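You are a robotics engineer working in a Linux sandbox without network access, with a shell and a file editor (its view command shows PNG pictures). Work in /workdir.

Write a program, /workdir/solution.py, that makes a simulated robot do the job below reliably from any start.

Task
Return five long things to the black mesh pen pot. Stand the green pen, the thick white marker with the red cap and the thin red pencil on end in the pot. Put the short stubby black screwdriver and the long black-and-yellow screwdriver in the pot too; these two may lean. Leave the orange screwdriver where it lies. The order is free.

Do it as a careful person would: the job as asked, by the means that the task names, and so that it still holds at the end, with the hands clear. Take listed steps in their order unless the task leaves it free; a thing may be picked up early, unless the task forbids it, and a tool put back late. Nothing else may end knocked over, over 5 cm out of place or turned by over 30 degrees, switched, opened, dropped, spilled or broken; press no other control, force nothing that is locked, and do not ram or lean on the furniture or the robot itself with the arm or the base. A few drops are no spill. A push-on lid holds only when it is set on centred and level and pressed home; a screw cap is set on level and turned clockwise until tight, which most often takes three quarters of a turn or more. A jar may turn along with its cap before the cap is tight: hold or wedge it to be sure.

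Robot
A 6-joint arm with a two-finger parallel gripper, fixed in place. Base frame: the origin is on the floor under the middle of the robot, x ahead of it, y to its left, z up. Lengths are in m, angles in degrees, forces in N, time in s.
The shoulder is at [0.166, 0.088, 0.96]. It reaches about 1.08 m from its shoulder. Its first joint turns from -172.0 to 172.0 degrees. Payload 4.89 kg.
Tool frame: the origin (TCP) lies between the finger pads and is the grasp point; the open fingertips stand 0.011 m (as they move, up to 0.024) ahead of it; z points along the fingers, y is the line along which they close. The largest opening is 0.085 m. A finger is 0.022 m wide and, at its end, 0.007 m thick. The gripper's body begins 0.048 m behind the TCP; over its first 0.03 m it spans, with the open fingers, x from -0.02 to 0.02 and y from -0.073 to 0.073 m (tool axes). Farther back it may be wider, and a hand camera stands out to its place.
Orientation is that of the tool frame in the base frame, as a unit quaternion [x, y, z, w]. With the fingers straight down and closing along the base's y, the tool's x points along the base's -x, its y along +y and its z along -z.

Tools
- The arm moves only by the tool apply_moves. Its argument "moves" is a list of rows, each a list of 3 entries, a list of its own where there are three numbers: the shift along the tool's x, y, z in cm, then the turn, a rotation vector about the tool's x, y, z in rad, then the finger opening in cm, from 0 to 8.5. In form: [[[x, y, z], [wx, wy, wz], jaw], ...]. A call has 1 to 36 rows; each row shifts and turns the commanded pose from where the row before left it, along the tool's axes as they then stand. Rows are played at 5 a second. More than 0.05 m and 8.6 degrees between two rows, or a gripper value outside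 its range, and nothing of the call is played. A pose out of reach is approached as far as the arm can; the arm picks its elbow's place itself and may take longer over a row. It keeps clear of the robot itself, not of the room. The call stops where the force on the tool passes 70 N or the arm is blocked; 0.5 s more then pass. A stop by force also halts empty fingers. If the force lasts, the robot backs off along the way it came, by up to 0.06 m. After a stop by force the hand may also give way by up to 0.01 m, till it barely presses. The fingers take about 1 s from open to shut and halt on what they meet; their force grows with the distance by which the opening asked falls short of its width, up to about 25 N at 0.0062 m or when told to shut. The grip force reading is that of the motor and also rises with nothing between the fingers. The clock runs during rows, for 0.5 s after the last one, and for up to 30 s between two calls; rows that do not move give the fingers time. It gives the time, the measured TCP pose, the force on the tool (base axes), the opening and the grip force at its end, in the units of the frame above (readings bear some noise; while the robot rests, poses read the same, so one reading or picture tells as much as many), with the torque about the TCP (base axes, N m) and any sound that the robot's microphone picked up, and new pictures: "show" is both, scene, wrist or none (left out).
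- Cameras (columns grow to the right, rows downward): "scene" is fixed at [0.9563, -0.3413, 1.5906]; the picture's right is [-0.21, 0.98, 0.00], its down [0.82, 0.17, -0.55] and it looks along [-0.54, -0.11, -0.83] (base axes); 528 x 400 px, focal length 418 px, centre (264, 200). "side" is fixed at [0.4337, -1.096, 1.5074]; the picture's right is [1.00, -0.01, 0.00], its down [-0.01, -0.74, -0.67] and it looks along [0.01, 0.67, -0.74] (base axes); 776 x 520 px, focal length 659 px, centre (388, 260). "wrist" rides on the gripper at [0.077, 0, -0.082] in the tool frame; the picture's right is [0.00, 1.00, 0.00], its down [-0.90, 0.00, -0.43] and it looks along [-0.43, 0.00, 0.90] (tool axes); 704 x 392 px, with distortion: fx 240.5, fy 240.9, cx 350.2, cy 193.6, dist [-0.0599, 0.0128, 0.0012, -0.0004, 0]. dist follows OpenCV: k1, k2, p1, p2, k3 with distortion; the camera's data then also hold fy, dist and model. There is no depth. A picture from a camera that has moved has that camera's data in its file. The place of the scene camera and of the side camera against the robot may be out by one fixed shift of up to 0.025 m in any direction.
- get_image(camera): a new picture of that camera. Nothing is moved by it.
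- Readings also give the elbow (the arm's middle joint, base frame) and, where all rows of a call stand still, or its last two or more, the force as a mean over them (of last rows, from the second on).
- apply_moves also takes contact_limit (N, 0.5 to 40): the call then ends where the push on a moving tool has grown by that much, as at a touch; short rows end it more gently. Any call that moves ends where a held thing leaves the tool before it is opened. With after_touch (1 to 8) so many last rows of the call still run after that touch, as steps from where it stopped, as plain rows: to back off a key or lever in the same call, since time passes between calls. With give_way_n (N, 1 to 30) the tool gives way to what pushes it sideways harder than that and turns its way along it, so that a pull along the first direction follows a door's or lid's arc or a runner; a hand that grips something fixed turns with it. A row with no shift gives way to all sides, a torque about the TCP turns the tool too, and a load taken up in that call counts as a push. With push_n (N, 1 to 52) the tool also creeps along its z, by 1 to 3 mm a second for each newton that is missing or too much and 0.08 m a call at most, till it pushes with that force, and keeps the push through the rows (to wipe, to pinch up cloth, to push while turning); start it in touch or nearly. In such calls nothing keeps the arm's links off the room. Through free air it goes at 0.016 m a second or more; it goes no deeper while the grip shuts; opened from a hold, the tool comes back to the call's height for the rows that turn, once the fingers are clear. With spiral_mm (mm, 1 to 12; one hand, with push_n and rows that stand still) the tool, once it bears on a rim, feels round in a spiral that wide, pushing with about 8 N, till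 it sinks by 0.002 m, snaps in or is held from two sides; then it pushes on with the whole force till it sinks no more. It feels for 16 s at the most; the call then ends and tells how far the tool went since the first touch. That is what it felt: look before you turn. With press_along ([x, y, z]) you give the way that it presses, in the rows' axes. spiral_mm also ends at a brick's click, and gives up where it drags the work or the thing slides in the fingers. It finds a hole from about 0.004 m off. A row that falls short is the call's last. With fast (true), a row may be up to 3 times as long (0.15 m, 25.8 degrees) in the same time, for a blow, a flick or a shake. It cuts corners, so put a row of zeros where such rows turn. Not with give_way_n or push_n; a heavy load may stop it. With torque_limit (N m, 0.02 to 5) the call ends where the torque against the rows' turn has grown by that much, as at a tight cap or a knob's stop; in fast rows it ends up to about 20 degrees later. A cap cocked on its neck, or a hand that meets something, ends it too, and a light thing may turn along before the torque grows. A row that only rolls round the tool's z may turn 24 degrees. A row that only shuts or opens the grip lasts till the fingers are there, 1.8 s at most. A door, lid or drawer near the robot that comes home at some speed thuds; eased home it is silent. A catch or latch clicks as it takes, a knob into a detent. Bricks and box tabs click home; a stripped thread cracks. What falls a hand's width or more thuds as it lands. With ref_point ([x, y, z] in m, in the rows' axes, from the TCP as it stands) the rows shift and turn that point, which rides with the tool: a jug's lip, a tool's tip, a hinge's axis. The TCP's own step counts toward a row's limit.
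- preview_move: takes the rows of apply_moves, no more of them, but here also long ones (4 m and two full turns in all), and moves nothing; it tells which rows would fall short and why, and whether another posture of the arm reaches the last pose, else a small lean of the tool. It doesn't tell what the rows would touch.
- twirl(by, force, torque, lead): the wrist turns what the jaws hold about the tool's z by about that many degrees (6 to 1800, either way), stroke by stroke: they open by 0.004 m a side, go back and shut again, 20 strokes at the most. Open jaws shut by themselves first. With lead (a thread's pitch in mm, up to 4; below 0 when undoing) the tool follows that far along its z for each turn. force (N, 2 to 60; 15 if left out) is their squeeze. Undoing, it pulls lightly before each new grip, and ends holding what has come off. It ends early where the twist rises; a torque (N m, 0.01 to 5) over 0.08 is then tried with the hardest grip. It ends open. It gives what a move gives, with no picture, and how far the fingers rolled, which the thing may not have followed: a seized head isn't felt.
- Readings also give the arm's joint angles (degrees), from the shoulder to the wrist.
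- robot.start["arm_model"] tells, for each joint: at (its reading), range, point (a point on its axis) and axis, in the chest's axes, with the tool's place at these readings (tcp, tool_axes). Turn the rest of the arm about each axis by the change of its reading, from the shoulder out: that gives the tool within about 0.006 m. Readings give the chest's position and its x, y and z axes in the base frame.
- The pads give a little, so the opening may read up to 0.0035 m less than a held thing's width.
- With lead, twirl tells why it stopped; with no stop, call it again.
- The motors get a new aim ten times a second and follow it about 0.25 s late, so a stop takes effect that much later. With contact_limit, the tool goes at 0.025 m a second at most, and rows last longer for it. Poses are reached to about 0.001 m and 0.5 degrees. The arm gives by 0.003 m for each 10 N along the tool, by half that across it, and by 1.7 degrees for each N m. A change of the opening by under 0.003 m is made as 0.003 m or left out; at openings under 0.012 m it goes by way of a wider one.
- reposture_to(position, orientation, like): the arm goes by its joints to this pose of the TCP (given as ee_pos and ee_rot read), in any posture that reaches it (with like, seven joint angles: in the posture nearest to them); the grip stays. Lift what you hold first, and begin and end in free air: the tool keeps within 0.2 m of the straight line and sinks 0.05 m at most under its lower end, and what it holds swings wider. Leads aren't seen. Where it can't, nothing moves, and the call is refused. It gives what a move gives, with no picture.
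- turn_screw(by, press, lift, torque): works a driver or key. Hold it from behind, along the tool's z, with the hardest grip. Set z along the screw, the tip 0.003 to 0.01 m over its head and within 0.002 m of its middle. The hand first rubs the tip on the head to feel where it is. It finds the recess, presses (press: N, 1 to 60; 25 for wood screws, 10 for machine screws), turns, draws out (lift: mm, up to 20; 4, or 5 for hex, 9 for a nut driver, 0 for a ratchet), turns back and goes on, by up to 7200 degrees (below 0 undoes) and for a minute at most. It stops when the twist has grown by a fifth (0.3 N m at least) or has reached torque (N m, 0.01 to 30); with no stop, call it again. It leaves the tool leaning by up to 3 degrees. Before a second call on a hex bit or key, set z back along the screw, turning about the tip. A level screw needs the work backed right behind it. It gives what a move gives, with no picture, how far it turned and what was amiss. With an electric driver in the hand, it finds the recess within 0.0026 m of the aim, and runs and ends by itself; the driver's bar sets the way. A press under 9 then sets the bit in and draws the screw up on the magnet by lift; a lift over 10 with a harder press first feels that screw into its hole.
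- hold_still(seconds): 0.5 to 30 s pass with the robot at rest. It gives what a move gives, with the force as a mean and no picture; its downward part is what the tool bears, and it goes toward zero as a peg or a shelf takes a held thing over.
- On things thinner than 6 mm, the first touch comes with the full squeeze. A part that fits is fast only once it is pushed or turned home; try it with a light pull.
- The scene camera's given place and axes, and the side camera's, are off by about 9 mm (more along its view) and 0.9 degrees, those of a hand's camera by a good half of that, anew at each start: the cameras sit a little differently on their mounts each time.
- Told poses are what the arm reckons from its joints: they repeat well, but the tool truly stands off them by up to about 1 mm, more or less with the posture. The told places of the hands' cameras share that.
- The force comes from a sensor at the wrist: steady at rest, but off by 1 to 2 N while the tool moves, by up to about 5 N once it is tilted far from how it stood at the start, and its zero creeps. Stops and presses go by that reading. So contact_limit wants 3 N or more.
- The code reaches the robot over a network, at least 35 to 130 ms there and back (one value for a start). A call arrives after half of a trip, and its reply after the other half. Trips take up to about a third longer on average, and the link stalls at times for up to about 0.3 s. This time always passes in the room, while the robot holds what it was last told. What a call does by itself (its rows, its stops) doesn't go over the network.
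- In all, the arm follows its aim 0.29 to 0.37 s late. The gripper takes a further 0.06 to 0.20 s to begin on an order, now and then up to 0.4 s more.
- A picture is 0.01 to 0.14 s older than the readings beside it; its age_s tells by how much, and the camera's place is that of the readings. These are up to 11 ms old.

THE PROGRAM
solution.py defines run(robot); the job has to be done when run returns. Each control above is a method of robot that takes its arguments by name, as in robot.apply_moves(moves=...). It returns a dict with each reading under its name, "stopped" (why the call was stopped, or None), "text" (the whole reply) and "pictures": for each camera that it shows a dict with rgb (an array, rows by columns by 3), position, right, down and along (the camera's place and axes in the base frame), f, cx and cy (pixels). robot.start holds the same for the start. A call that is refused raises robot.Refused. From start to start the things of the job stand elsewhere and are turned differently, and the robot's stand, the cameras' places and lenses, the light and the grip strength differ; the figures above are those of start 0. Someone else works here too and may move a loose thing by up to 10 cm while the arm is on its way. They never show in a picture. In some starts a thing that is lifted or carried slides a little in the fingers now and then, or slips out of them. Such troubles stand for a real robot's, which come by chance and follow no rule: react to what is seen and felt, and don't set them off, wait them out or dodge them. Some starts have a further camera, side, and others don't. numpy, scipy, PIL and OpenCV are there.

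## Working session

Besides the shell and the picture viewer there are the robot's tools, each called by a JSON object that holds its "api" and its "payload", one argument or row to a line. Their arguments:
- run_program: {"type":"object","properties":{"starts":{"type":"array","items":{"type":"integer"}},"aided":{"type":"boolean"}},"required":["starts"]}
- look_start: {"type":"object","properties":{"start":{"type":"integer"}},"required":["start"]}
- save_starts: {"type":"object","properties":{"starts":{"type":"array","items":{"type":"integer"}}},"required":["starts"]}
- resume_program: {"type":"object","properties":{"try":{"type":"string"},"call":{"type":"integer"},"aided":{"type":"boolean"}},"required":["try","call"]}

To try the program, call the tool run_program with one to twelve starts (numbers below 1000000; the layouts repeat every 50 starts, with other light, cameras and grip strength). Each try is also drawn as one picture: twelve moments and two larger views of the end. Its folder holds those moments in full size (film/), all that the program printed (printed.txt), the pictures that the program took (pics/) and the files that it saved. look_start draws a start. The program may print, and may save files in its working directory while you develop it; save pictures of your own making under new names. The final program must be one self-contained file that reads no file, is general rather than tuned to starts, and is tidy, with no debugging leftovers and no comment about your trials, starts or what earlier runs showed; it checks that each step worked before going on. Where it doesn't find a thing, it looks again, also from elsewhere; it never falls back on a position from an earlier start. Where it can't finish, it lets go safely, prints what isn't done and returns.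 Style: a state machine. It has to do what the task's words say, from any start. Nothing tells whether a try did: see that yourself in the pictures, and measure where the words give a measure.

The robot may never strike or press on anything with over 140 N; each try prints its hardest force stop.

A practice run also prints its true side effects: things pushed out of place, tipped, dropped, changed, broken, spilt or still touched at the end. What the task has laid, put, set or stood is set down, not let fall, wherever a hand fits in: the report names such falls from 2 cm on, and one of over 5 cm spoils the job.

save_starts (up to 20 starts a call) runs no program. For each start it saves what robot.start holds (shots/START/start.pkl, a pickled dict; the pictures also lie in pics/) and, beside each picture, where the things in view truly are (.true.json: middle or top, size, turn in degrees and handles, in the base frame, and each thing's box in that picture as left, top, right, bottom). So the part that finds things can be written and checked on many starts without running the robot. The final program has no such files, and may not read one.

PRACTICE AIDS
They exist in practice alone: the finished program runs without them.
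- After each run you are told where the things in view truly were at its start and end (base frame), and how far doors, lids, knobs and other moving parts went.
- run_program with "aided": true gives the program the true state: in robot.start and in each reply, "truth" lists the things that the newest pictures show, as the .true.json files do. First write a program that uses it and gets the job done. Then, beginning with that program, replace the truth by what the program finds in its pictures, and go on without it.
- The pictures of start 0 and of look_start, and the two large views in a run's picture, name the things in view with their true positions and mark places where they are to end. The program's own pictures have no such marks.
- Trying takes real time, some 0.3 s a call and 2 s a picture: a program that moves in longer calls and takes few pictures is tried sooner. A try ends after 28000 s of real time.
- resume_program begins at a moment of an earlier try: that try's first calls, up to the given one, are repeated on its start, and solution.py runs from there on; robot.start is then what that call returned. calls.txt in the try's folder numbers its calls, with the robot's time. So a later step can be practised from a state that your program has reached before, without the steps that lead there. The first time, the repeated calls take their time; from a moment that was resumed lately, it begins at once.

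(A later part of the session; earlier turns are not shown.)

```bash
cd /workdir && sed -n 521,1000p solution.py
```

```text
        return Rod(rod.kind, rod.centre, rod.axis)
    along, across = heading(bearing(rod.axis) + np.array([0, math.pi / 2]))
    return fit_rod(rod, views, ON_BENCH[rod.kind], 0, [8 * MM * along, 4 * MM * across], [5 * DEG * UP])


def fit_potted(rod, views, pot):
    """How a thing stands in the pot; it may have rolled round the rim or slipped at its foot."""
    kind, up = rod.kind, np.sign(rod.axis[2])
    random = np.random.default_rng(0)
    play = POT_BORE - kind.radius(-up * (kind.half - 8 * MM))
    feet, at_rim = (np.minimum(spread * np.sqrt(random.random((7000, 1))), 1) * heading(random.random(7000) * math.tau)
                    for spread in (1.1, 2))
    feet, at_rim = play * feet, (POT_BORE - kind.radius(up * (POT_HEIGHT - kind.half))) * at_rim
    axes = unit(at_rim + (POT_HEIGHT - POT_FLOOR) * UP - feet)
    axes[:200] = UP
    centres = pot + feet + POT_FLOOR * UP + kind.half * axes
    scores = PROBES[kind].score(views, centres, up * axes, 3)
    guesses = [rod] + [Rod(kind, centres[i], up * axes[i]) for i in np.argsort(-scores)[:3]]
    shifts, turns = np.diag([3 * MM, 3 * MM, MM]), 3 * DEG * np.eye(2, 3)
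    fits = [fit_rod(guess, views, PROBES[kind], 0, shifts, turns, 0.005) for guess in guesses]
    return max(fits, key=lambda fit: fit.score - min(4 * fit.apart(rod), 0.03 if kind.bands else 0.15))


def fit_held(rod, view):
    """How a held thing sits in the fingers: as it was taken, unless it plainly shows to have slid or turned."""
    held, closing = rod.moved(view.tool), view.tool.R[:, 1]
    across = np.cross(closing, held.axis)
    firm, loose = (fit_rod(held, [view], PROBES[rod.kind], -rod.centre @ rod.axis,
                           MM * np.array([along * held.axis, sag * across, 1.5 * closing]),
                           DEG * np.array([swivel * closing, across]), pull).seen_from(view.tool)
                   for along, sag, swivel, pull in ((3, 1, 1.5, 0.01), (5, 5, 10, 0.003)))
    return loose if loose.score > firm.score + 0.18 else Rod(rod.kind, rod.centre, rod.axis, firm.score)


def guesses_by_colour(kind, views, bench):
    """Poses that put one of the thing's coloured bands on a patch of that colour."""
    height = bench + kind.rest * MM
    bands = [band for band in kind.bands if band[2] != LIGHT and band[1] - band[0] > 10]
    places = [(low + high) * MM / 2 for low, high, _ in bands] + [(bands[0][0] + bands[-1][1]) * MM / 2]
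    guesses = []
    for view in views:
        patches = ((view.maps[..., bands[0][2]] > 0.13) & (view.clear > 0)).astype(np.uint8)
        count, labels, stats, _ = cv2.connectedComponentsWithStats(cv2.dilate(patches, np.ones((3, 3), np.uint8)))
        for label in range(1, count):
            if stats[label, cv2.CC_STAT_AREA] < 30:
                continue
            points = view.on_level(view.rays(np.argwhere((labels == label) & (patches > 0))[:, ::-1]), height)
            middle = points.mean(axis=0)
            if len(points) < 8 or np.linalg.norm(middle - view.camera.p) > 3 * (view.camera.p[2] - height):
                continue
            sizes, ways = np.linalg.eigh(np.cov(points[:, :2].T))
            if (2.5 * MM) ** 2 < sizes[1] < (0.6 * kind.half) ** 2 and sizes[0] < (14 * MM) ** 2:
                angles = bearing(ways[:, 1]) + np.arange(0, 180, 180 if sizes[1] > 9 * sizes[0] else 6) * DEG
                guesses += [best_turn(kind, [view], [middle], places, angles + flip) for flip in (0, math.pi)]
    return guesses


def warmth_in(view, grid):
    maps, clear = view.sample(grid)
    return maps[..., WARM], clear * (maps[..., TINT] < 0.12)


def change_in(view, grid):
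    (now, clear), (then, was_clear) = view.sample(grid), view.earlier.sample(grid)
    return (now - then)[..., LIGHT], clear * was_clear


def odd_spots(views, grid, measure, rate, count):
    """The spots of a level grid at which a measure stands out most from its surroundings."""
    cell = grid[0, 1, 0] - grid[0, 0, 0]
    total = weights = 0
    for view in views:
        values, clear = measure(view, grid)
        clear = cv2.erode(clear, np.ones((3, 3)))
        usual, share = (cv2.GaussianBlur(layer, (0, 0), 25 * MM / cell) for layer in (values * clear, clear))
        weight = clear * unit(view.camera.p - grid)[..., 2] ** 4
        total, weights = total + weight * rate(values - usual / (share + 1e-3)), weights + weight
    return [grid[at] for at in peaks(cv2.GaussianBlur(total / (weights + 0.2), (0, 0), 8 * MM / cell), count, 9)]


def guesses_by_contrast(kind, views, bench, around, radius):
    """Poses that put the thing's handle on a patch of warmer grey than the rest, or on one that has changed."""
    grid = level_grid(around - radius, around + radius, bench + kind.rest * MM, 3 * MM)
    spots = odd_spots(views, grid, warmth_in, lambda x: soft(x, 0.03), int(90 * radius))
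    retaken = [view for view in views if view.earlier]
    if retaken:
        spots += odd_spots(retaken, grid, change_in, lambda x: soft(x, 0.2) ** 2, int(20 * radius))
    shifts = level_grid((-12 * MM,) * 2, (13 * MM,) * 2, 0, 6 * MM).reshape(-1, 3)
    return [best_turn(kind, near, spot + shifts, [kind.balance * MM], np.arange(0, 360, 10) * DEG)
            for spot in spots for near in [best_views(views, spot[None], 2)] if near]


def best_turn(kind, views, spots, places, angles):
    """The best of the lying poses that have one of these places of the thing over one of these spots."""
    centres = np.array([spot - place * heading(angles) for spot in spots for place in places]).reshape(-1, 3)
    axes = np.tile(kind.lying_axis(angles), (len(spots) * len(places), 1))
    scores = ON_BENCH[kind].score(views, centres, axes, 3)
    best = int(np.argmax(scores))
    return Rod(kind, centres[best], axes[best], float(scores[best]))


def find_lying(kind, views, bench, around, radius):
    """The likeliest poses of a thing on the bench within this radius, best first."""
    if not views:
        return []
    if kind.bands:
        guesses = guesses_by_colour(kind, views, bench)
    else:
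        guesses = guesses_by_contrast(kind, views, bench, around, radius)
    chosen = []
    for guess in sorted(guesses, key=lambda rod: -rod.score):
        if np.linalg.norm((guess.centre - around)[:2]) < radius and all(guess.apart(rod) > 0.015 for rod in chosen):
            chosen.append(guess)
    return sorted((fit_lying(guess, views) for guess in chosen[:16]), key=lambda rod: -rod.score)


# ---------------------------------------------------------------- finding the pot

POT_RINGS = (0.0988, 0.0115)  # heights of the glints on its rim and on the band round its foot
RING_RADIUS = 0.0395
RING_ANGLES = np.arange(0, 360, 7.5) * DEG
RING_NORMALS = np.tile(heading(RING_ANGLES), (2, 1))
RING_POINTS = RING_RADIUS * RING_NORMALS + np.repeat(POT_RINGS, len(RING_ANGLES))[:, None] * UP


def pot_score(views, places, reach):
    """For many places at once: how plainly the pictures show the pot's two wire rings there."""
    out, rings = RING_NORMALS, RING_POINTS
    weight = np.repeat([1.0, 0.7], len(RING_ANGLES))
    total = seen = 0
    for view in views:
        sight = unit(view.camera.p - places[0] - rings)
        across = unit(np.cross(np.cross(UP, out), sight))
        step = max(1.4 * reach * float(view.pixel_size(places[0] + POT_HEIGHT * UP)), 2.5 * MM)
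        values, clear = view.sample(places[:, None] + np.vstack([rings - step * across, rings, rings + step * across]))
        before, on, after = np.split(values[..., LIGHT], 3, axis=1)
        clear = np.min(np.split(clear, 3, axis=1), axis=0)
        total, seen = total + clear * soft(on - (before + after) / 2, 0.25), seen + clear
    return (total / np.maximum(seen, 1)) @ weight / np.maximum((seen > 0) @ weight, 0.5 * weight.sum())


def fit_pot(place, views):
    """The place near this one that fits the pictures best, and its score."""
    views = best_views(views, place + RING_POINTS, 4)
    if not views:
        return place, 0.0
    shifts = 5 * MM * np.eye(2, 3)
    best = place + climb(lambda offsets, reach: pot_score(views, place + offsets @ shifts, reach), 2) @ shifts
    return best, float(pot_score(views, best[None], FINE)[0])


class EdgeMap:
    """How sharp an edge of each direction the pictures show at each cell of a level plane."""
    CELL = 2 * MM
    WAYS = 12

    def __init__(self, views, around, radius, height):
        self.grid = level_grid(around - radius, around + radius, height, self.CELL)
        total = np.zeros((self.WAYS,) + self.grid.shape[:2], np.float32)
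        self.seen = np.zeros(self.grid.shape[:2], np.float32)
        for view in views:
            maps, clear = view.sample(self.grid)
            weight = (cv2.erode(clear, np.ones((3, 3))) * unit(view.camera.p - self.grid)[..., 2] ** 4)
            weight = weight.astype(np.float32)
            dx, dy = (cv2.Sobel(maps[..., LIGHT].copy(), -1, *order) / 4 for order in ((1, 0), (0, 1)))
            for way in range(self.WAYS):
                c, s = heading(way * math.pi / self.WAYS)[:2].tolist()
                total[way] += weight * (soft(abs(c * dx + s * dy), 0.16) - soft(abs(c * dy - s * dx), 0.16))
            self.seen += weight
        self.edges = np.array([cv2.GaussianBlur(layer, (0, 0), 0.7) for layer in total / (self.seen + 0.3)])

    def ring(self, radius):
        """Mean edge strength along a circle round every cell."""
        cells = np.round(radius * heading(RING_ANGLES)[:, :2] / self.CELL).astype(int)
        ways = np.round(RING_ANGLES / math.pi * self.WAYS).astype(int) % self.WAYS
        pad = int(cells.max())
        edges = np.pad(self.edges, ((0, 0), (pad, pad), (pad, pad)))
        rows, columns = self.seen.shape
        return sum(edges[way, y:y + rows, x:x + columns] for (x, y), way in zip(cells + pad, ways)) / len(ways)


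def find_pot(views, bench, around, radius):
    """The place within this radius at which the pictures best show the pot's rings, and its score."""
    maps = [EdgeMap(views, around, radius + POT_RADIUS, bench + height) for height in POT_RINGS]
    scores = sum(edges.ring(size) for edges in maps for size in (POT_BORE - MM, POT_RADIUS + MM))
    guesses = [maps[0].grid[cell] - POT_RINGS[0] * UP for cell in peaks(scores, 3 + int(10 * radius), 6)]
    return max((fit_pot(guess, views) for guess in guesses), key=lambda fit: fit[1])


# ---------------------------------------------------------------- calibration

def bench_matches(views, bench, search):
    """Pairs of rays, from two views each, that look at the same bit of the bench's mottled top."""
    cell, half = 1.25 * MM, 18
    spots = np.array([view.on_level(np.array([[0, -0.3, 1]]), bench)[0] for view in views])
    grid = level_grid(spots.min(axis=0) - 0.25, spots.max(axis=0) + 0.25, bench, cell)
    margin = half + int(search / cell)
    plans = []
    for view in views:
        maps, clear = view.sample(grid)
        light = maps[..., LIGHT].copy()
        clear *= unit(view.camera.p - grid)[..., 2] > 0.62
        plans.append((soft(cv2.GaussianBlur(light, (0, 0), 1.3) - cv2.GaussianBlur(light, (0, 0), 7), 0.15),
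                      cv2.erode(clear, np.ones((2 * half + 9,) * 2), borderValue=0)))
    matches = []
    for (i, (a, clear_a)), (j, (b, clear_b)) in itertools.combinations(enumerate(plans), 2):
        pairs = []
        for row, column in np.argwhere((clear_a * clear_b)[margin:-margin:half, margin:-margin:half]) * half + margin:
            fit = cv2.matchTemplate(b[row - margin:row + margin + 1, column - margin:column + margin + 1],
                                    a[row - half:row + half + 1, column - half:column + half + 1], cv2.TM_CCOEFF_NORMED)
            _, top, _, (x, y) = cv2.minMaxLoc(fit)
            if top < 0.65 or not (0 < x < fit.shape[1] - 1 and 0 < y < fit.shape[0] - 1):
                continue
            slope = np.array([fit[y, x + 1] - fit[y, x - 1], fit[y + 1, x] - fit[y - 1, x]]) / 2
            skew = (fit[y + 1, x + 1] + fit[y - 1, x - 1] - fit[y + 1, x - 1] - fit[y - 1, x + 1]) / 4
            bend = np.array([[fit[y, x + 1] + fit[y, x - 1] - 2 * top, skew],
                             [skew, fit[y + 1, x] + fit[y - 1, x] - 2 * top]])
            if np.linalg.eigvalsh(bend)[1] < -0.015:
                shift = np.array([x, y]) - (margin - half) - np.linalg.solve(bend, slope)
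                pairs.append([grid[row, column], grid[row, column] + np.append(shift * cell, 0)])
        if pairs:
            pairs = np.array(pairs)
            matches.append((i, j, views[i].rays(views[i].project(pairs[:, 0])),
                            views[j].rays(views[j].project(pairs[:, 1]))))
    return matches


def calibrate(views, bench):
    """The hand camera's mounting error and the bench's height that make the views agree."""
    guess = np.append(np.zeros(6), bench)
    doubt = np.array([6 * MM] * 3 + [0.7 * DEG] * 3 + [0.03])

    def misfit(x, matches):
        for view in views:
            view.mount(x[:6])
        gaps = [views[i].on_level(a, x[6]) - views[j].on_level(b, x[6]) for i, j, a, b in matches]
        return np.concatenate([gap[:, :2].ravel() / MM for gap in gaps] + [(x - guess) / doubt])

    x = guess
    for search, scales in ((0.025, (4, 1.5)), (0.006, (1, 0.5))):
        misfit(x, [])
        matches = bench_matches(views, x[6], search)
        for scale in scales:
            x = least_squares(misfit, x, args=(matches,), loss="cauchy", f_scale=scale, x_scale=doubt).x
    misfit(x, [])
    return x[:6], float(x[6])


# ---------------------------------------------------------------- the arm

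class Kinematics:
    """Closed-form model of the six-joint arm, elbow up and wrist unflipped."""

    def __init__(self, start):
        model = start["arm_model"]
        chest = np.array(start["chest position"])
        point = np.array(model["point"]) + chest
        axis = np.array(model["axis"])
        side = axis[1]

        def across(v, direction):
            return np.linalg.norm(v - direction * (v @ direction))

        self.base = point[0]
        self.shoulder_offset = (point[1] - point[0]) @ side
        self.wrist_offset = (point[5] - point[0]) @ side
        self.upper_arm = across(point[3] - point[1], side)
        self.forearm = across(point[4] - point[3], side)
        self.wrist = across(point[6] - point[5], axis[6])
        self.hand = (np.array(model["tcp"]) + chest - point[5]) @ axis[6]
        self.limits = np.delete(np.array(model["range"]), 2, axis=0) * DEG

    def joints(self, pose):
        """Joint angles for a pose, or None if it is out of reach or near a limit."""
        z = pose.R[:, 2]
        centre = pose.p - self.hand * z - self.base
        radius = math.hypot(centre[0], centre[1])
        if radius < self.wrist_offset + 0.1:
            return None
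        q1 = bearing(centre) - math.asin(self.wrist_offset / radius)
        out, side = heading(q1), heading(q1 + math.pi / 2)
        link = unit(np.cross(z, side))
        target = centre - self.wrist * link
        r, h = target @ out, target[2]
        bend = (r * r + h * h - self.upper_arm ** 2 - self.forearm ** 2) / (2 * self.upper_arm * self.forearm)
        if abs(bend) > 0.985 or abs(z @ side) > 0.94:
            return None
        q3 = math.acos(bend)
        q2 = math.atan2(r, h) - math.atan2(self.forearm * math.sin(q3), self.upper_arm + self.forearm * bend)
        q = np.array([q1, q2, q3, q2 + q3 - math.atan2(-link[2], link @ out), math.acos(z @ side),
                      math.atan2(link @ pose.R[:, 1], -link @ pose.R[:, 0])])
        inside = np.all(q > self.limits[:, 0] + DEG) and np.all(q < self.limits[:, 1] - DEG)
        return q if inside else None

    def forward(self, q):
        """The tool's pose, and the arm's links as rows of (x, y, z, radius)."""
        out, side = heading(q[0]), heading(q[0] + math.pi / 2)
        elbow = self.base + self.upper_arm * (math.sin(q[1]) * out + math.cos(q[1]) * UP)
        wrist = elbow + self.forearm * (math.sin(q[1] + q[2]) * out + math.cos(q[1] + q[2]) * UP)
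        pitch = q[1] + q[2] - q[3]
        link = math.cos(pitch) * out - math.sin(pitch) * UP
        z = math.cos(q[4]) * side + math.sin(q[4]) * np.cross(side, link)
        x = -math.cos(q[5]) * link - math.sin(q[5]) * np.cross(z, link)
        knuckle = wrist + self.wrist_offset * side
        centre = knuckle + self.wrist * link
        balls = [elbow + self.shoulder_offset * side, *np.linspace(elbow, wrist, 9)[:-1],
                 wrist - 0.02 * side, wrist + 0.06 * side, knuckle - 0.02 * link, knuckle + 0.05 * link,
                 centre - 0.02 * z, centre + 0.03 * z, centre + 0.07 * z]
        radii = [0.065] * 3 + [0.05] * 6 + [0.058] * 5 + [0.048] * 2
        return Pose(centre + self.hand * z, axes_from(z, x)), np.column_stack([balls, radii])


class Trouble(Exception):
    """A step didn't go as planned."""


class FellShort(Trouble):
    """The arm didn't get to where it was sent, though nothing stopped it."""


class Arm:
    """Plays paths of tool poses on the robot and keeps its latest readings."""

    def __init__(self, robot):
        self.robot = robot
        self.kin = Kinematics(robot.start)
        self.opening = WIDE_OPEN
        self.held = None  # what is in the fingers, in the tool frame
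        self.read(robot.start)

    def read(self, reply):
        self.pose = Pose(np.array(reply["ee_pos"]), Rotation.from_quat(reply["ee_rot"]).as_matrix())
        self.gap = reply["finger_gap"]
        self.q = np.delete(np.array(reply["joint angles"]), 2) * DEG

    def load(self):
        """Spheres of the hand and of what it holds, in the tool frame."""
        if self.held is None:
            return hand_spheres(self.opening)
        return np.vstack([hand_spheres(self.gap), self.held.spheres()])

    def follow(self, path, touch=None):
        """One row for each pose of the path. With touch, in N, it ends at a push that hard and returns True."""
        options = {"contact_limit": touch} if touch else {}
        for first in range(0, len(path), 36):
            rows, last = [], self.pose
            for pose in path[first:first + 36]:
                rows.append([(last.local(pose.p) * 100).tolist(), turn_between(last.R, pose.R).tolist(),
                             self.opening * 100])
                last = pose
            reply = self.robot.apply_moves(moves=rows, **options)
            self.read(reply)
            if touch and "as much as was asked" in (reply["stopped"] or ""):
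                return True
            if reply["stopped"]:
                raise Trouble(reply["stopped"])
            if self.held is not None and self.gap < 2 * MM:
                raise Trouble("the fingers are empty")
            distance, angle = self.pose.apart(last)
            if distance > 0.012 or angle > 5 * DEG:
                raise FellShort("the arm fell short of where it was sent")
        return False

    def straight(self, goal, step=0.025, touch=None):
        distance, angle = self.pose.apart(goal)
        count = max(1, math.ceil(distance / step), math.ceil(angle / (200 * step * DEG)))
        return self.follow([self.pose.towards(goal, (i + 1) / count) for i in range(count)], touch)

    def set_opening(self, opening):
        self.opening = min(opening, WIDE_OPEN)
        self.read(self.robot.apply_moves(moves=[[[0, 0, 0], [0, 0, 0], self.opening * 100]]))


# ---------------------------------------------------------------- the room

CLUTTER_HEIGHT = 0.04  # what else lies about near the job is no taller
JOB_RADIUS = 0.55  # nothing of the job is farther from its centre
RAISED = 0.11
STRAY = 0.1  # someone else may have moved a thing this far
STAND_MIDDLE, STAND_HALF, STAND_DROP = np.array([0.025, 0.0]), np.array([0.155, 0.18]), 0.163
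MAST, MAST_RADIUS = np.array([-0.088, -0.13]), 0.055  # the robot's own mast, with the berth that the arm gives it


def place_spheres(spheres, pose):
    return np.column_stack([pose.apply(spheres[:, :3]), spheres[:, 3]])


def gap_between(a, b):
    """Least distance between two sets of spheres."""
    return float((np.linalg.norm(a[:, None, :3] - b[None, :, :3], axis=2) - a[:, None, 3] - b[None, :, 3]).min())


class Room:
    """What is known to stand where, and how clear of it a pose keeps."""

    def __init__(self, kin):
        self.kin = kin
        self.bench = BENCH_HEIGHT
        self.centre = None  # of the part of the bench where the job is
        self.pot = None  # middle of its underside
        self.pot_found = False  # at the latest look for it
        self.lying = {}
        self.potted = {}
        self.first_seen = {}
        self.last_seen = {}
        self.lookalikes = {kind: [] for kind in KINDS}  # poses at which a thing seemed to be, but couldn't be taken
        self.unreached = []  # poses at which the held thing couldn't be laid

    def note_lying(self, rod):
        self.lying[rod.kind] = self.last_seen[rod.kind] = rod
        self.first_seen.setdefault(rod.kind, rod)

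    def doubt(self, kind):
        """Have a thing looked for anew, with less trust in what it was taken to be."""
        self.lookalikes[kind].append(self.lying.pop(kind))

    def doubts(self, rod):
        return sum(rod.apart(wrong) < 0.03 for wrong in self.lookalikes[rod.kind])

    def note_lost(self, rod):
        """A thing has left the fingers here. Over the pot, it is taken to have fallen in; returns whether it is."""
        kind = rod.kind
        if math.dist(rod.centre[:2], self.pot[:2]) < 2 * POT_RADIUS and rod.centre[2] > self.bench + CLUTTER_HEIGHT:
            self.potted[kind] = Rod(kind, self.pot + kind.half * UP, math.copysign(1, rod.axis[2]) * UP)
        else:
            self.last_seen[kind] = kind.lying(rod.centre, bearing(rod.axis), self.bench)
        return kind in self.potted

    def note_pot(self, place):
        for rod in self.potted.values():
            rod.centre = rod.centre + place - self.pot
        self.pot = place

    def pot_gap(self, spheres, hollow=False):
        if self.pot is None:
            return 1.0
        local = spheres[:, :3] - self.pot
        radius = np.hypot(local[:, 0], local[:, 1])
        sideways = np.maximum(radius - POT_RADIUS, POT_BORE - radius if hollow else 0)
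        return float((np.hypot(np.maximum(sideways, 0), np.maximum(local[:, 2] - POT_HEIGHT, 0)) - spheres[:, 3]).min())

    def things_gap(self, spheres, skip=None):
        rods = [rod for kind, rod in {**self.last_seen, **self.potted}.items() if kind is not skip]
        return min([gap_between(spheres, rod.spheres()) for rod in rods], default=1.0)

    def stand_gap(self, spheres):
        beside = np.linalg.norm(np.maximum(abs(spheres[:, :2] - STAND_MIDDLE) - STAND_HALF, 0), axis=1)
        plate = np.hypot(beside, np.maximum(spheres[:, 2] - (self.kin.base[2] - STAND_DROP), 0))
        local = spheres[:, :3] - self.kin.base
        column = np.hypot(np.hypot(local[:, 0], local[:, 1]), np.maximum(local[:, 2], 0)) - 0.08
        return float((np.minimum(plate, column) - spheres[:, 3]).min())

    def clears_mast(self, q):
        links = self.kin.forward(q)[1]
        return (np.linalg.norm(links[:, :2] - MAST, axis=1) - links[:, 3]).min() > MAST_RADIUS

    def arm_fits(self, pose):
        q = self.kin.joints(pose)
        if q is None:
            return False
        links = self.kin.forward(q)[1]
        return bool((links[:, 2] - links[:, 3]).min() > self.bench + CLUTTER_HEIGHT and self.stand_gap(links) > 0.025
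                    and self.clears_mast(q) and min(self.pot_gap(links), self.things_gap(links)) > 0.015)

    def hand_gap(self, pose, opening, skip=None, hollow=False):
        hand = place_spheres(hand_spheres(opening), pose)
        return min(self.pot_gap(hand, hollow), self.things_gap(hand, skip))

    def pot_top(self):
        return max([self.bench + POT_HEIGHT] + [rod.spheres()[:, 2].max() for rod in self.potted.values()])

    def headroom(self, spheres):
        """How far these spheres are above where anything could be in their way."""
        near = True if self.pot is None else (np.linalg.norm(spheres[:, :2] - self.pot[:2], axis=1) - spheres[:, 3]
                                              < POT_RADIUS + STRAY)
        floor = np.where(near, self.pot_top() + 0.02, self.bench + CLUTTER_HEIGHT + 0.02)
        return float((spheres[:, 2] - spheres[:, 3] - floor).min())

    def above(self, pose, load, least=RAISED):
        """The pose straight above this one from which the hand can swing away."""
```

```bash
cd /workdir && sed -n 1001,1420p solution.py
```

```text
        return pose.shifted(max(least, -self.headroom(place_spheres(load, pose))) * UP)

    def postures_between(self, start, goal):
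        """The wrist turns evenly, while the tool keeps as near to the straight line as it can."""
        even = np.linspace(start, goal, int(abs(goal - start).max() / (3 * DEG)) + 2)
        poses = [self.kin.forward(q)[0] for q in even]
        direct = np.linspace(poses[0].p, poses[-1].p, len(even))
        for share in (1, 0.5):
            line = [self.kin.joints(pose.shifted(share * (p - pose.p))) for pose, p in zip(poses, direct)]
            if all(q is not None and self.clears_mast(q) for q in line) and abs(np.diff(line, axis=0)).max() < 9 * DEG:
                return np.array(line)
        return even

    def swing(self, start, goal, load):
        """A path between two postures, arched over whatever is in the way.

        load holds the spheres of the hand and of what it carries. The path comes in rows of a playable size.
        """
        line = self.postures_between(start, goal)
        count = len(line)
        by_shoulder = np.clip(line[:, 1:2] / (30 * DEG), 0, 1)  # an upright upper arm leaves it to the elbow
        rise = by_shoulder * [0, -1, 0, -1, 0, 0] + (1 - by_shoulder) * [0, 0, -1, -1, 0, 0]
        need = np.zeros(count)
        for i, q in enumerate(line):
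            for need[i] in np.arange(0, 40, 1.0) * DEG:
                pose, links = self.kin.forward(q + need[i] * rise[i])
                spheres = np.vstack([links, place_spheres(load, pose)])
                if self.headroom(spheres) >= 0 and self.stand_gap(spheres) > 0.02:
                    break
        steps = abs(np.arange(count)[:, None] - np.arange(count))
        arch = np.maximum((need - 0.7 * DEG * steps).max(axis=1), 0)
        corners = np.vstack([start, line + arch[:, None] * rise, goal])
        path, last = [], self.kin.forward(start)[0]
        for a, b in zip(corners, corners[1:]):
            for q in np.linspace(a, b, int(abs(b - a).max() / (0.4 * DEG)) + 2)[1:]:
                pose = self.kin.forward(q)[0]
                distance, angle = last.apart(pose)
                if distance > 0.03 or angle > 6.5 * DEG:
                    path.append(pose)
                    last = pose
        return path + [self.kin.forward(goal)[0]]


# ---------------------------------------------------------------- planning

HOVER = 0.04  # the last look at a lying thing is taken this far above its grip
TIP_CLEARANCE = 1.2 * MM
FINGER_ROOM = 0.018  # the fingers open this much wider than what they take
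NUDGE = 0.04  # how far a thing that can't be taken is pushed at a time
RIM_BERTH = 5 * MM  # so that a clip doesn't catch on the rim


@dataclass
class Grip:
    """A way to take a lying thing. The fingers slope towards one of its ends, and the camera looks over it."""
    kind: Kind
    end: int
    place: float
    slant: float
    potting: bool  # that end can go into the pot; else the thing can only be moved

    def widths(self):
        """How thick the thing is at the fingertips and to either side of them."""
        return 2 * self.kind.radius(self.place + np.array([-12, 0, 12]) * MM)

    @property
    def width(self):
        return float(self.widths().max())

    @property
    def opening(self):
        return self.width + FINGER_ROOM

    def pose(self, rod, bench):
        along, c, s = heading(bearing(self.end * rod.axis)), math.cos(self.slant), math.sin(self.slant)
        R = axes_from(c * along - s * UP, s * along + c * UP)
        tips = np.append(rod.at(self.place)[:2], bench + TIP_CLEARANCE + FINGER_HALF_WIDTH * c)
        return Pose(tips - fingertip_reach(self.width) * R[:, 2], R)

    def like(self, other):
        return (self.kind, self.end, self.place) == (other.kind, other.end, other.place)

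    def fits(self, room, rod, margin=5 * MM):
        """Whether the arm gets down to this grip and up again without meeting anything."""
        pose = self.pose(rod, room.bench)
        top = room.above(pose, np.vstack([hand_spheres(self.opening), rod.seen_from(pose).spheres()]))
        return (all(room.arm_fits(pose.towards(top, share)) for share in (0, 0.5, 1))
                and all(room.hand_gap(pose.towards(top, share), self.opening, self.kind) > margin
                        for share in np.linspace(0, 1, 12)))


def potting_grips(kind):
    return [Grip(kind, end, place * MM, slant * DEG, True) for slant in kind.slants for end, place in kind.grips]


def moving_grips(kind):
    places = [kind.balance * MM + share * kind.half for share in (0, 0.25, -0.25, 0.5, -0.5)]
    return [Grip(kind, end, place, slant * DEG, False) for place in places if abs(place) < kind.half - 0.015
            for slant in (90, 75, 60, 45) for end in (1, -1)]


def pose_holding(held, place, point, axis, closing):
    """The tool's pose that puts this place of the held thing at a point, with its axis and the pads set so."""
    R = axes_from(axis, closing) @ axes_from(held.axis, np.array([0.0, 1.0, 0.0])).T
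    return Pose(point - R @ held.at(place), R)


def plan_lift(room, pose, load, kind):
    """Where to lift a thing to: up, and in over the bench as far as the way is free."""
    inward = (room.pot - pose.p) * [1, 1, 0]
    for reach in np.linspace(np.clip(np.linalg.norm(inward) - 0.25, 0, 0.15), 0, 4):
        top = room.above(pose.shifted(reach * unit(inward)), load)
        path = [pose.towards(top, share) for share in np.linspace(0.1, 1, 10)]
        if all(room.arm_fits(step) and room.things_gap(place_spheres(load, step), kind) > 5 * MM for step in path):
            break
    return top


def plan_lay(room, rod, grip):
    """Where to lay a thing, carried in this grip, so that it can then be taken for the pot."""
    kind = rod.kind
    ends = np.array([-1, 1]) * kind.half
    corners = np.vstack([seen.at([-seen.kind.half, seen.kind.half]) for seen in room.first_seen.values()])
    free = cv2.convexHull(corners[:, :2].astype(np.float32))  # the things came from bare bench
    options = []
    for spot in level_grid(rod.centre - 0.24, rod.centre + 0.25, 0, 0.03).reshape(-1, 3):
        for swivel in np.arange(-180, 180, 15) * DEG:
            laid = kind.lying(spot, bearing(rod.axis) + swivel, room.bench)
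            outside = sum(max(0.02 - cv2.pointPolygonTest(free, end[:2].tolist(), True), 0) for end in laid.at(ends))
            options.append((np.linalg.norm(laid.centre - rod.centre) + 0.03 * abs(swivel) + 5 * outside, laid))
    options.sort(key=lambda option: option[0])
    best = [other for other in potting_grips(kind) if other.slant == kind.slants[0] * DEG]
    for _, laid in options[:2500]:
        if (room.things_gap(laid.spheres(), kind) < 0.03 or room.pot_gap(laid.spheres()) < 0.05
                or any(laid.apart(failed) < 0.05 for failed in room.unreached)):
            continue
        askew = [kind.lying(laid.centre, bearing(laid.axis) + error * DEG, room.bench) for error in (-12, 12, 0)]
        if grip.fits(room, laid) and any(all(other.fits(room, lie) for lie in askew) for other in best):
            return laid
    return None


def nudges(rod):
    """Ways to push a lying thing: the spot to push on, the direction, and how it should then lie."""
    kind, along = rod.kind, heading(bearing(rod.axis))
    for way in (1, -1):
        yield rod.at(-way * kind.half), way * along, Rod(kind, rod.centre + NUDGE * way * along, rod.axis)
        side = way * np.cross(UP, along)
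        for end in (0, 1, -1):
            place = 0.7 * end * kind.half if end else kind.balance * MM
            after = Rod(kind, rod.centre + NUDGE * side / (1 + abs(end)),
                        unit(rod.axis + end * NUDGE / (1.4 * kind.half) * side))
            yield rod.at(place) - kind.radius(place) * side, side, after


def plan_nudge(room, rod):
    """The first and last pose of a stroke of the shut fingers that makes a thing easier to take; None if none does."""
    def gain(after):
        grips = min(sum(grip.fits(room, after) for grip in moving_grips(rod.kind)), 4)
        return math.dist(rod.centre, room.centre) - math.dist(after.centre, room.centre) + grips * NUDGE / 2

    def clear(pose, margin, skip=None):
        top = room.above(pose, hand_spheres(0))
        return room.arm_fits(pose) and room.arm_fits(top) and all(
            room.hand_gap(pose.towards(top, share), 0, skip) > margin for share in np.linspace(0, 1, 12))

    pushes = [(gain(after), spot, way) for spot, way, after in nudges(rod)
              if room.pot_gap(after.spheres()) > min(room.pot_gap(rod.spheres()), 5 * MM) - MM]
    pushes = sorted((push for push in pushes if push[0] > NUDGE / 4), key=lambda push: -push[0])
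    tilts = [(0, 0)] + list(itertools.product((20 * DEG, 40 * DEG), np.arange(8) * 45 * DEG))
    for margin, (_, spot, way), (tilt, towards), twist in itertools.product((4 * MM, MM), pushes, tilts, range(8)):
        R = axes_from(math.sin(tilt) * heading(towards) - math.cos(tilt) * UP, heading(bearing(way) + twist * 45 * DEG))
        tips = np.append(spot[:2], room.bench + 2 * TIP_CLEARANCE + FINGER_HALF_WIDTH * math.sin(tilt))
        first, middle, last = (Pose(tips + reach * way - fingertip_reach(0) * R[:, 2], R)
                               for reach in np.linspace(-0.022, NUDGE - 0.01, 3))
        if clear(first, margin) and clear(middle, margin, rod.kind) and clear(last, margin, rod.kind):
            return first, last
    return None


@dataclass
class Slot:
    """A way to stand the held thing in the pot: straight down, leaning out at the end unless its foot is broad."""
    radius: float
    angle: float
    hand: float  # the bearing along which the hand reaches in

    def pose(self, pot, held, end, height):
        """The tool's pose with the thing's foot this far above the pot's bottom."""
        kind, out = held.kind, heading(self.angle)
        spare = POT_BORE - RIM_BERTH - self.radius - float(kind.radius(end * (kind.half - POT_HEIGHT + POT_FLOOR)))
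        lean = 0 if kind.radius(end * kind.half) > 8 * MM else math.atan2(spare, POT_HEIGHT - POT_FLOOR)
        lean *= np.interp(height, [0, 0.04], [1, 0])
        girth = float(kind.radius(end * (kind.half - 0.01)))
        entry = min(self.radius, max(POT_BORE - girth - max(0.014, 1.2 * girth), 0))
        foot = pot + np.interp(height, [0.055, 0.09], [self.radius, entry]) * out + (POT_FLOOR + height) * UP
        return pose_holding(held, end * kind.half, foot, -end * (math.cos(lean) * UP + math.sin(lean) * out),
                            heading(self.hand + math.pi / 2))


def plan_slot(room, held, grip, gap, blocked):
    """The slot nearest to the thing's own that leaves room for it and for the hand. Slots in blocked have failed."""
    kind = held.kind
    ahead = bearing(room.pot - room.kin.base) - 8 * DEG
    best, lowest = None, math.inf
    for swivel, inward, hand in sorted(itertools.product(range(-180, 180, 15), (0, 6), (0, -20, 20, -40, 40, -60, 60)),
                                       key=lambda option: abs(option[0]) + abs(option[2])):
        slot = Slot((kind.slot[0] - inward) * MM, ahead + (kind.slot[1] + swivel) * DEG, ahead + hand * DEG)
        cost = abs(swivel) / 20 + inward / 3 + abs(hand) / 30
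        cost += sum(8 * max(0, 1 - np.linalg.norm(slot.radius * heading(slot.angle) - foot) / 0.02) for foot in blocked)
        if cost >= lowest:
            continue
        poses = [slot.pose(room.pot, held, grip.end, height) for height in (0, 0.02, 0.04, 0.055, 0.075, 0.095)]
        top = room.above(poses[2], np.vstack([hand_spheres(gap), held.spheres()]))
        back = backed_off(poses[0])
        if not all(room.arm_fits(pose) for pose in (poses[0], poses[2], top)):
            continue
        hand_room = [place_spheres(hand_spheres(gap + 0.008), pose)
                     for pose in poses + [poses[0].towards(back, 0.5), back]]
        rim_gap = min(room.pot_gap(spheres, True) for spheres in hand_room)
        hand_gap = min(room.things_gap(spheres, kind) for spheres in hand_room)
        rod_gap = min(room.things_gap(held.moved(pose).spheres(), kind) for pose in poses)
        cost += (2 * max(0, 4 * MM - rim_gap) + max(0, 5 * MM - hand_gap) + max(0, 4 * MM - rod_gap)) / MM
        if cost < lowest and rim_gap > 0 and hand_gap > -5 * MM:
            best, lowest = slot, cost
    return best


def plan_regrip(room, rod, tried):
    """A grip on the top of a thing that stands in the pot, with the pose for it; None if there is no room.

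    It shuns the poses that have been tried.
    """
    kind, end = rod.kind, -int(np.sign(rod.axis[2]))
    flat = kind.lying((0, 0), 0, 4 * MM)
    options = []
    for slant, inset, angle in itertools.product((45, 55, 65, 75), (26, 20, 14), range(0, 360, 15)):
        grip = Grip(kind, end, -end * (kind.half - inset * MM), slant * DEG, True)
        held = flat.seen_from(grip.pose(flat, 0))
        pose = pose_holding(held, 0, rod.centre, rod.axis, heading(angle * DEG))
        back = backed_off(pose)
        path = [pose, pose.towards(back, 0.5), *(back.shifted(rise * UP) for rise in (0, 0.02, 0.04, 0.07, RAISED))]
        drawn = drawn_along(pose, rod)
        top = room.above(drawn, np.vstack([hand_spheres(grip.width), held.spheres()]))
        if all(room.arm_fits(step) for step in (pose, back, path[-1], drawn, top)):
            gap = min(room.hand_gap(step, grip.opening, kind, True) for step in path)
            repeats = sum(distance < 0.02 and swivel < 30 * DEG for distance, swivel in map(pose.apart, tried))
            options += [(min(gap / MM, 6) + inset / 5 - slant / 15 - 3 * repeats, grip, pose)] if gap > MM else []
    for _, grip, pose in sorted(options, key=lambda option: -option[0])[:12]:
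        if plan_slot(room, rod.seen_from(pose), grip, grip.width, []):
            return grip, pose
    return None


def backed_off(pose):
    return pose.shifted(-0.045 * pose.R[:, 2])


def drawn_along(pose, rod):
    """The pose that has a potted thing drawn out along itself and a little off the rim."""
    return pose.shifted(POT_HEIGHT * (np.sign(rod.axis[2]) * rod.axis + 0.15 * UP))


# ---------------------------------------------------------------- looking about

THING_SEEN = {STUBBY: 0.44, MARKER: 0.44, PEN: 0.4, PENCIL: 0.44, DRIVER: 0.4}
BEYOND_DOUBT = {**THING_SEEN, STUBBY: 0.56}  # below this, everywhere else is looked at first
PLAINLY_SEEN = 0.52
THING_GLIMPSED = 0.25
BENEFIT = 0.06  # a thing may show that much worse where it has been seen before
HELD_SEEN = 0.28
POTTED_SEEN = {STUBBY: 0.25, MARKER: 0.3, PEN: 0.18, PENCIL: 0.26, DRIVER: 0.22}
POT_SEEN = 0.28
POT_GLIMPSED = 0.2
NEARBY = STRAY + 0.04


class Eyes:
    """Takes pictures with the hand camera, and keeps the room up to date from them."""

    def __init__(self, robot, arm, room):
        self.robot, self.arm, self.room = robot, arm, room
        self.lens = arm.pose.local(robot.start["pictures"]["wrist"]["position"])
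        self.mount = np.zeros(6)
        self.latest = None  # view, with nothing masked but the hand
        self.first_views = []
        self.glimpses = []  # fits that weren't good enough, each after its worth
        self.before = {}  # the first views with a thing masked, once it is known where it lay

    def snap(self):
        """A picture from where the hand is, with what it holds masked."""
        arm, picture = self.arm, self.robot.get_image(camera="wrist")["pictures"]["wrist"]
        self.latest = View(picture, arm.pose, arm.gap).mount(self.mount)
        return self.latest if arm.held is None else self.latest.without(arm.held.moved(arm.pose))

    def swing_to(self, pose):
        goal = self.arm.kin.joints(pose)
        if goal is None:
            raise Trouble("a pose is out of reach")
        self.arm.follow(self.room.swing(self.arm.q, goal, self.arm.load()))

    def look(self, target, distance, twist=0, slant=0):
        """Views (one, or none if the arm can't get there) of a spot, along a bearing and slope given in degrees."""
        outward = bearing(target - self.arm.kin.base)
        for tilt, share in itertools.product(np.arange(slant, 56, 10) * DEG, (1, 0.5, 0)):
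            ahead = heading(outward + share * twist * DEG)
            sight = math.sin(tilt) * ahead - math.cos(tilt) * UP
            R = axes_from(sight, -ahead - math.tan(tilt) * UP) @ turn([0, 8 * DEG, 0])
            pose = Pose(target - distance * sight - R @ self.lens, R)
            pose = pose.shifted(max(0, -self.room.headroom(place_spheres(self.arm.load(), pose))) * UP)
            if self.room.arm_fits(pose):
                with contextlib.suppress(FellShort):
                    self.swing_to(pose)
                return [self.snap()]
        return []

    def look_round(self, centre, radius, count, distance=0.36, slant=0):
        """Views of spots on a circle."""
        first = bearing(centre - self.arm.kin.base) + math.pi / count
        spots = centre + radius * heading(first + np.arange(count) * math.tau / count)
        return [view for i, spot in enumerate(spots) for view in self.look(spot, distance, (-45, 45)[i % 2], slant)]

    def look_again(self):
        """The first views taken anew, as far as there still is room for the hand."""
        room, views = self.room, []
        for first in self.first_views:
            if room.arm_fits(first.tool) and room.headroom(place_spheres(self.arm.load(), first.tool)) >= 0:
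                with contextlib.suppress(FellShort):
                    self.swing_to(first.tool)
                views.append(self.snap())
                views[-1].earlier = first.without(*room.first_seen.values())
        return views

    def from_afar(self, kinds):
        """Rough places of these coloured things, and the bench's middle, from the fixed cameras."""
        views = [View(self.robot.get_image(camera=name)["pictures"][name])
                 for name in self.robot.start["pictures"] if name != "wrist"]
        aim = views[0].on_level(np.array([[0.0, 0.0, 1.0]]), self.room.bench)[0]
        places = []
        for kind in kinds:
            fits = [rod for view in views for rod in find_lying(kind, [view], self.room.bench, aim, 0.6)[:1]]
            fits.sort(key=lambda rod: -rod.score)
            places += [rod.centre for rod in fits[:1] if rod.score > max(THING_SEEN.values())]
        return places, aim

    def past_pot(self, views):
        """These views with the pot and what is in it masked."""
        return [view.without(*self.room.potted.values(), solids=[self.room.pot + RING_POINTS]) for view in views]

    def locate(self, kind, views, around, radius, least=0):
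        """Look for a lying thing in these views. Returns whether it was found."""
        return self.believe(kind, find_lying(kind, views, self.room.bench, around, radius), least)

    def believe(self, kind, rods, least):
        """Take the likeliest of these fits for the thing, if it is good enough. Returns whether it was."""
        room, least = self.room, max(least, THING_SEEN[kind])
        others = [rod for other, rod in room.lying.items() if other is not kind]
        company = [rod.centre for rod in room.last_seen.values()] + [room.centre]

        def worth(rod):
            if math.dist(rod.centre, room.centre) > JOB_RADIUS or room.pot_gap(rod.spheres()) < -8 * MM:
                return 0
            shared = max(map(rod.overlap, others), default=0)
            there_before = max(fit_lying(rod, self.before.get(kind, [])).score - 0.2, 0)
            lonely = 0 if kind.bands else max(min(math.dist(rod.centre, spot) for spot in company) - 0.25, 0)
            return rod.score - 0.35 * shared - there_before - 0.5 * lonely - 0.1 * room.doubts(rod)

        rods = sorted(((worth(rod), rod) for rod in rods if rod.score > THING_GLIMPSED), key=lambda pair: -pair[0])
        if rods and rods[0][0] > least:
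            room.note_lying(rods[0][1])
            return True
        self.glimpses += [pair for pair in rods if pair[0] > THING_GLIMPSED]
        return False

    def look_closer(self, kind, least):
        """Look from near by at the likeliest places where a thing showed faintly. Returns whether it was found."""
        spots = []
        for _, rod in sorted(self.glimpses, key=lambda pair: -pair[0]):
            if rod.kind is kind and all(math.dist(rod.centre, spot) > 0.04 for spot in spots):
                spots.append(rod.centre)
        rods = []
        for spot in spots[:3]:
            views = self.past_pot([view for twist in (-70, 0, 70) for view in self.look(spot, 0.2, twist)])
            rods += find_lying(kind, views, self.room.bench, spot, 0.05)
            if self.believe(kind, rods, max(least, BEYOND_DOUBT[kind])):
                return True
        return self.believe(kind, rods, least)

    def note_taken(self, rod):
        """A thing has been taken from here, so whatever else looked like it at first is something else."""
        self.before[rod.kind] = [view.without(rod) for view in self.before.get(rod.kind, self.first_views)]

    def track(self, rod, views):
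        """Find a lying thing again, where it was or nearby. Returns whether it was found."""
        again = fit_lying(rod, views)
        found = self.locate(rod.kind, views, rod.centre, NEARBY)
        rival = self.room.lying[rod.kind].score if found else THING_SEEN[rod.kind]
        if again.apart(rod) < 0.012 and again.score > rival - BENEFIT:
            self.room.note_lying(again)
        elif not found and rod.score > PLAINLY_SEEN and again.score > THING_GLIMPSED:  # the hand may be shading it
            self.room.note_lying(Rod(rod.kind, rod.centre, rod.axis, THING_GLIMPSED))
        else:
            return found
        return True

    def track_potted(self, views):
        """Find how the things in the pot stand, the thick ones first. Returns those that don't show."""
        potted = self.room.potted
        for kind in filter(potted.get, (DRIVER, MARKER, PENCIL, PEN, STUBBY)):
            if kind is not STUBBY or len(potted) == 1 or potted[kind].score == 0:  # later it is hidden by the rest
                potted[kind] = fit_potted(potted[kind], views, self.room.pot)
            if kind in (DRIVER, MARKER):
                views = [view.without(potted[kind]) for view in views]
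        return {kind for kind, rod in potted.items() if rod.score < POTTED_SEEN[kind]}

    def locate_pot(self, views, around, radius):
        place, score = find_pot(views, self.room.bench, around, radius)
        unmoved = self.room.pot is not None and math.dist(place, self.room.pot) < 0.01
        self.room.pot_found = score > (POT_GLIMPSED if unmoved else POT_SEEN)
        if self.room.pot_found:
```

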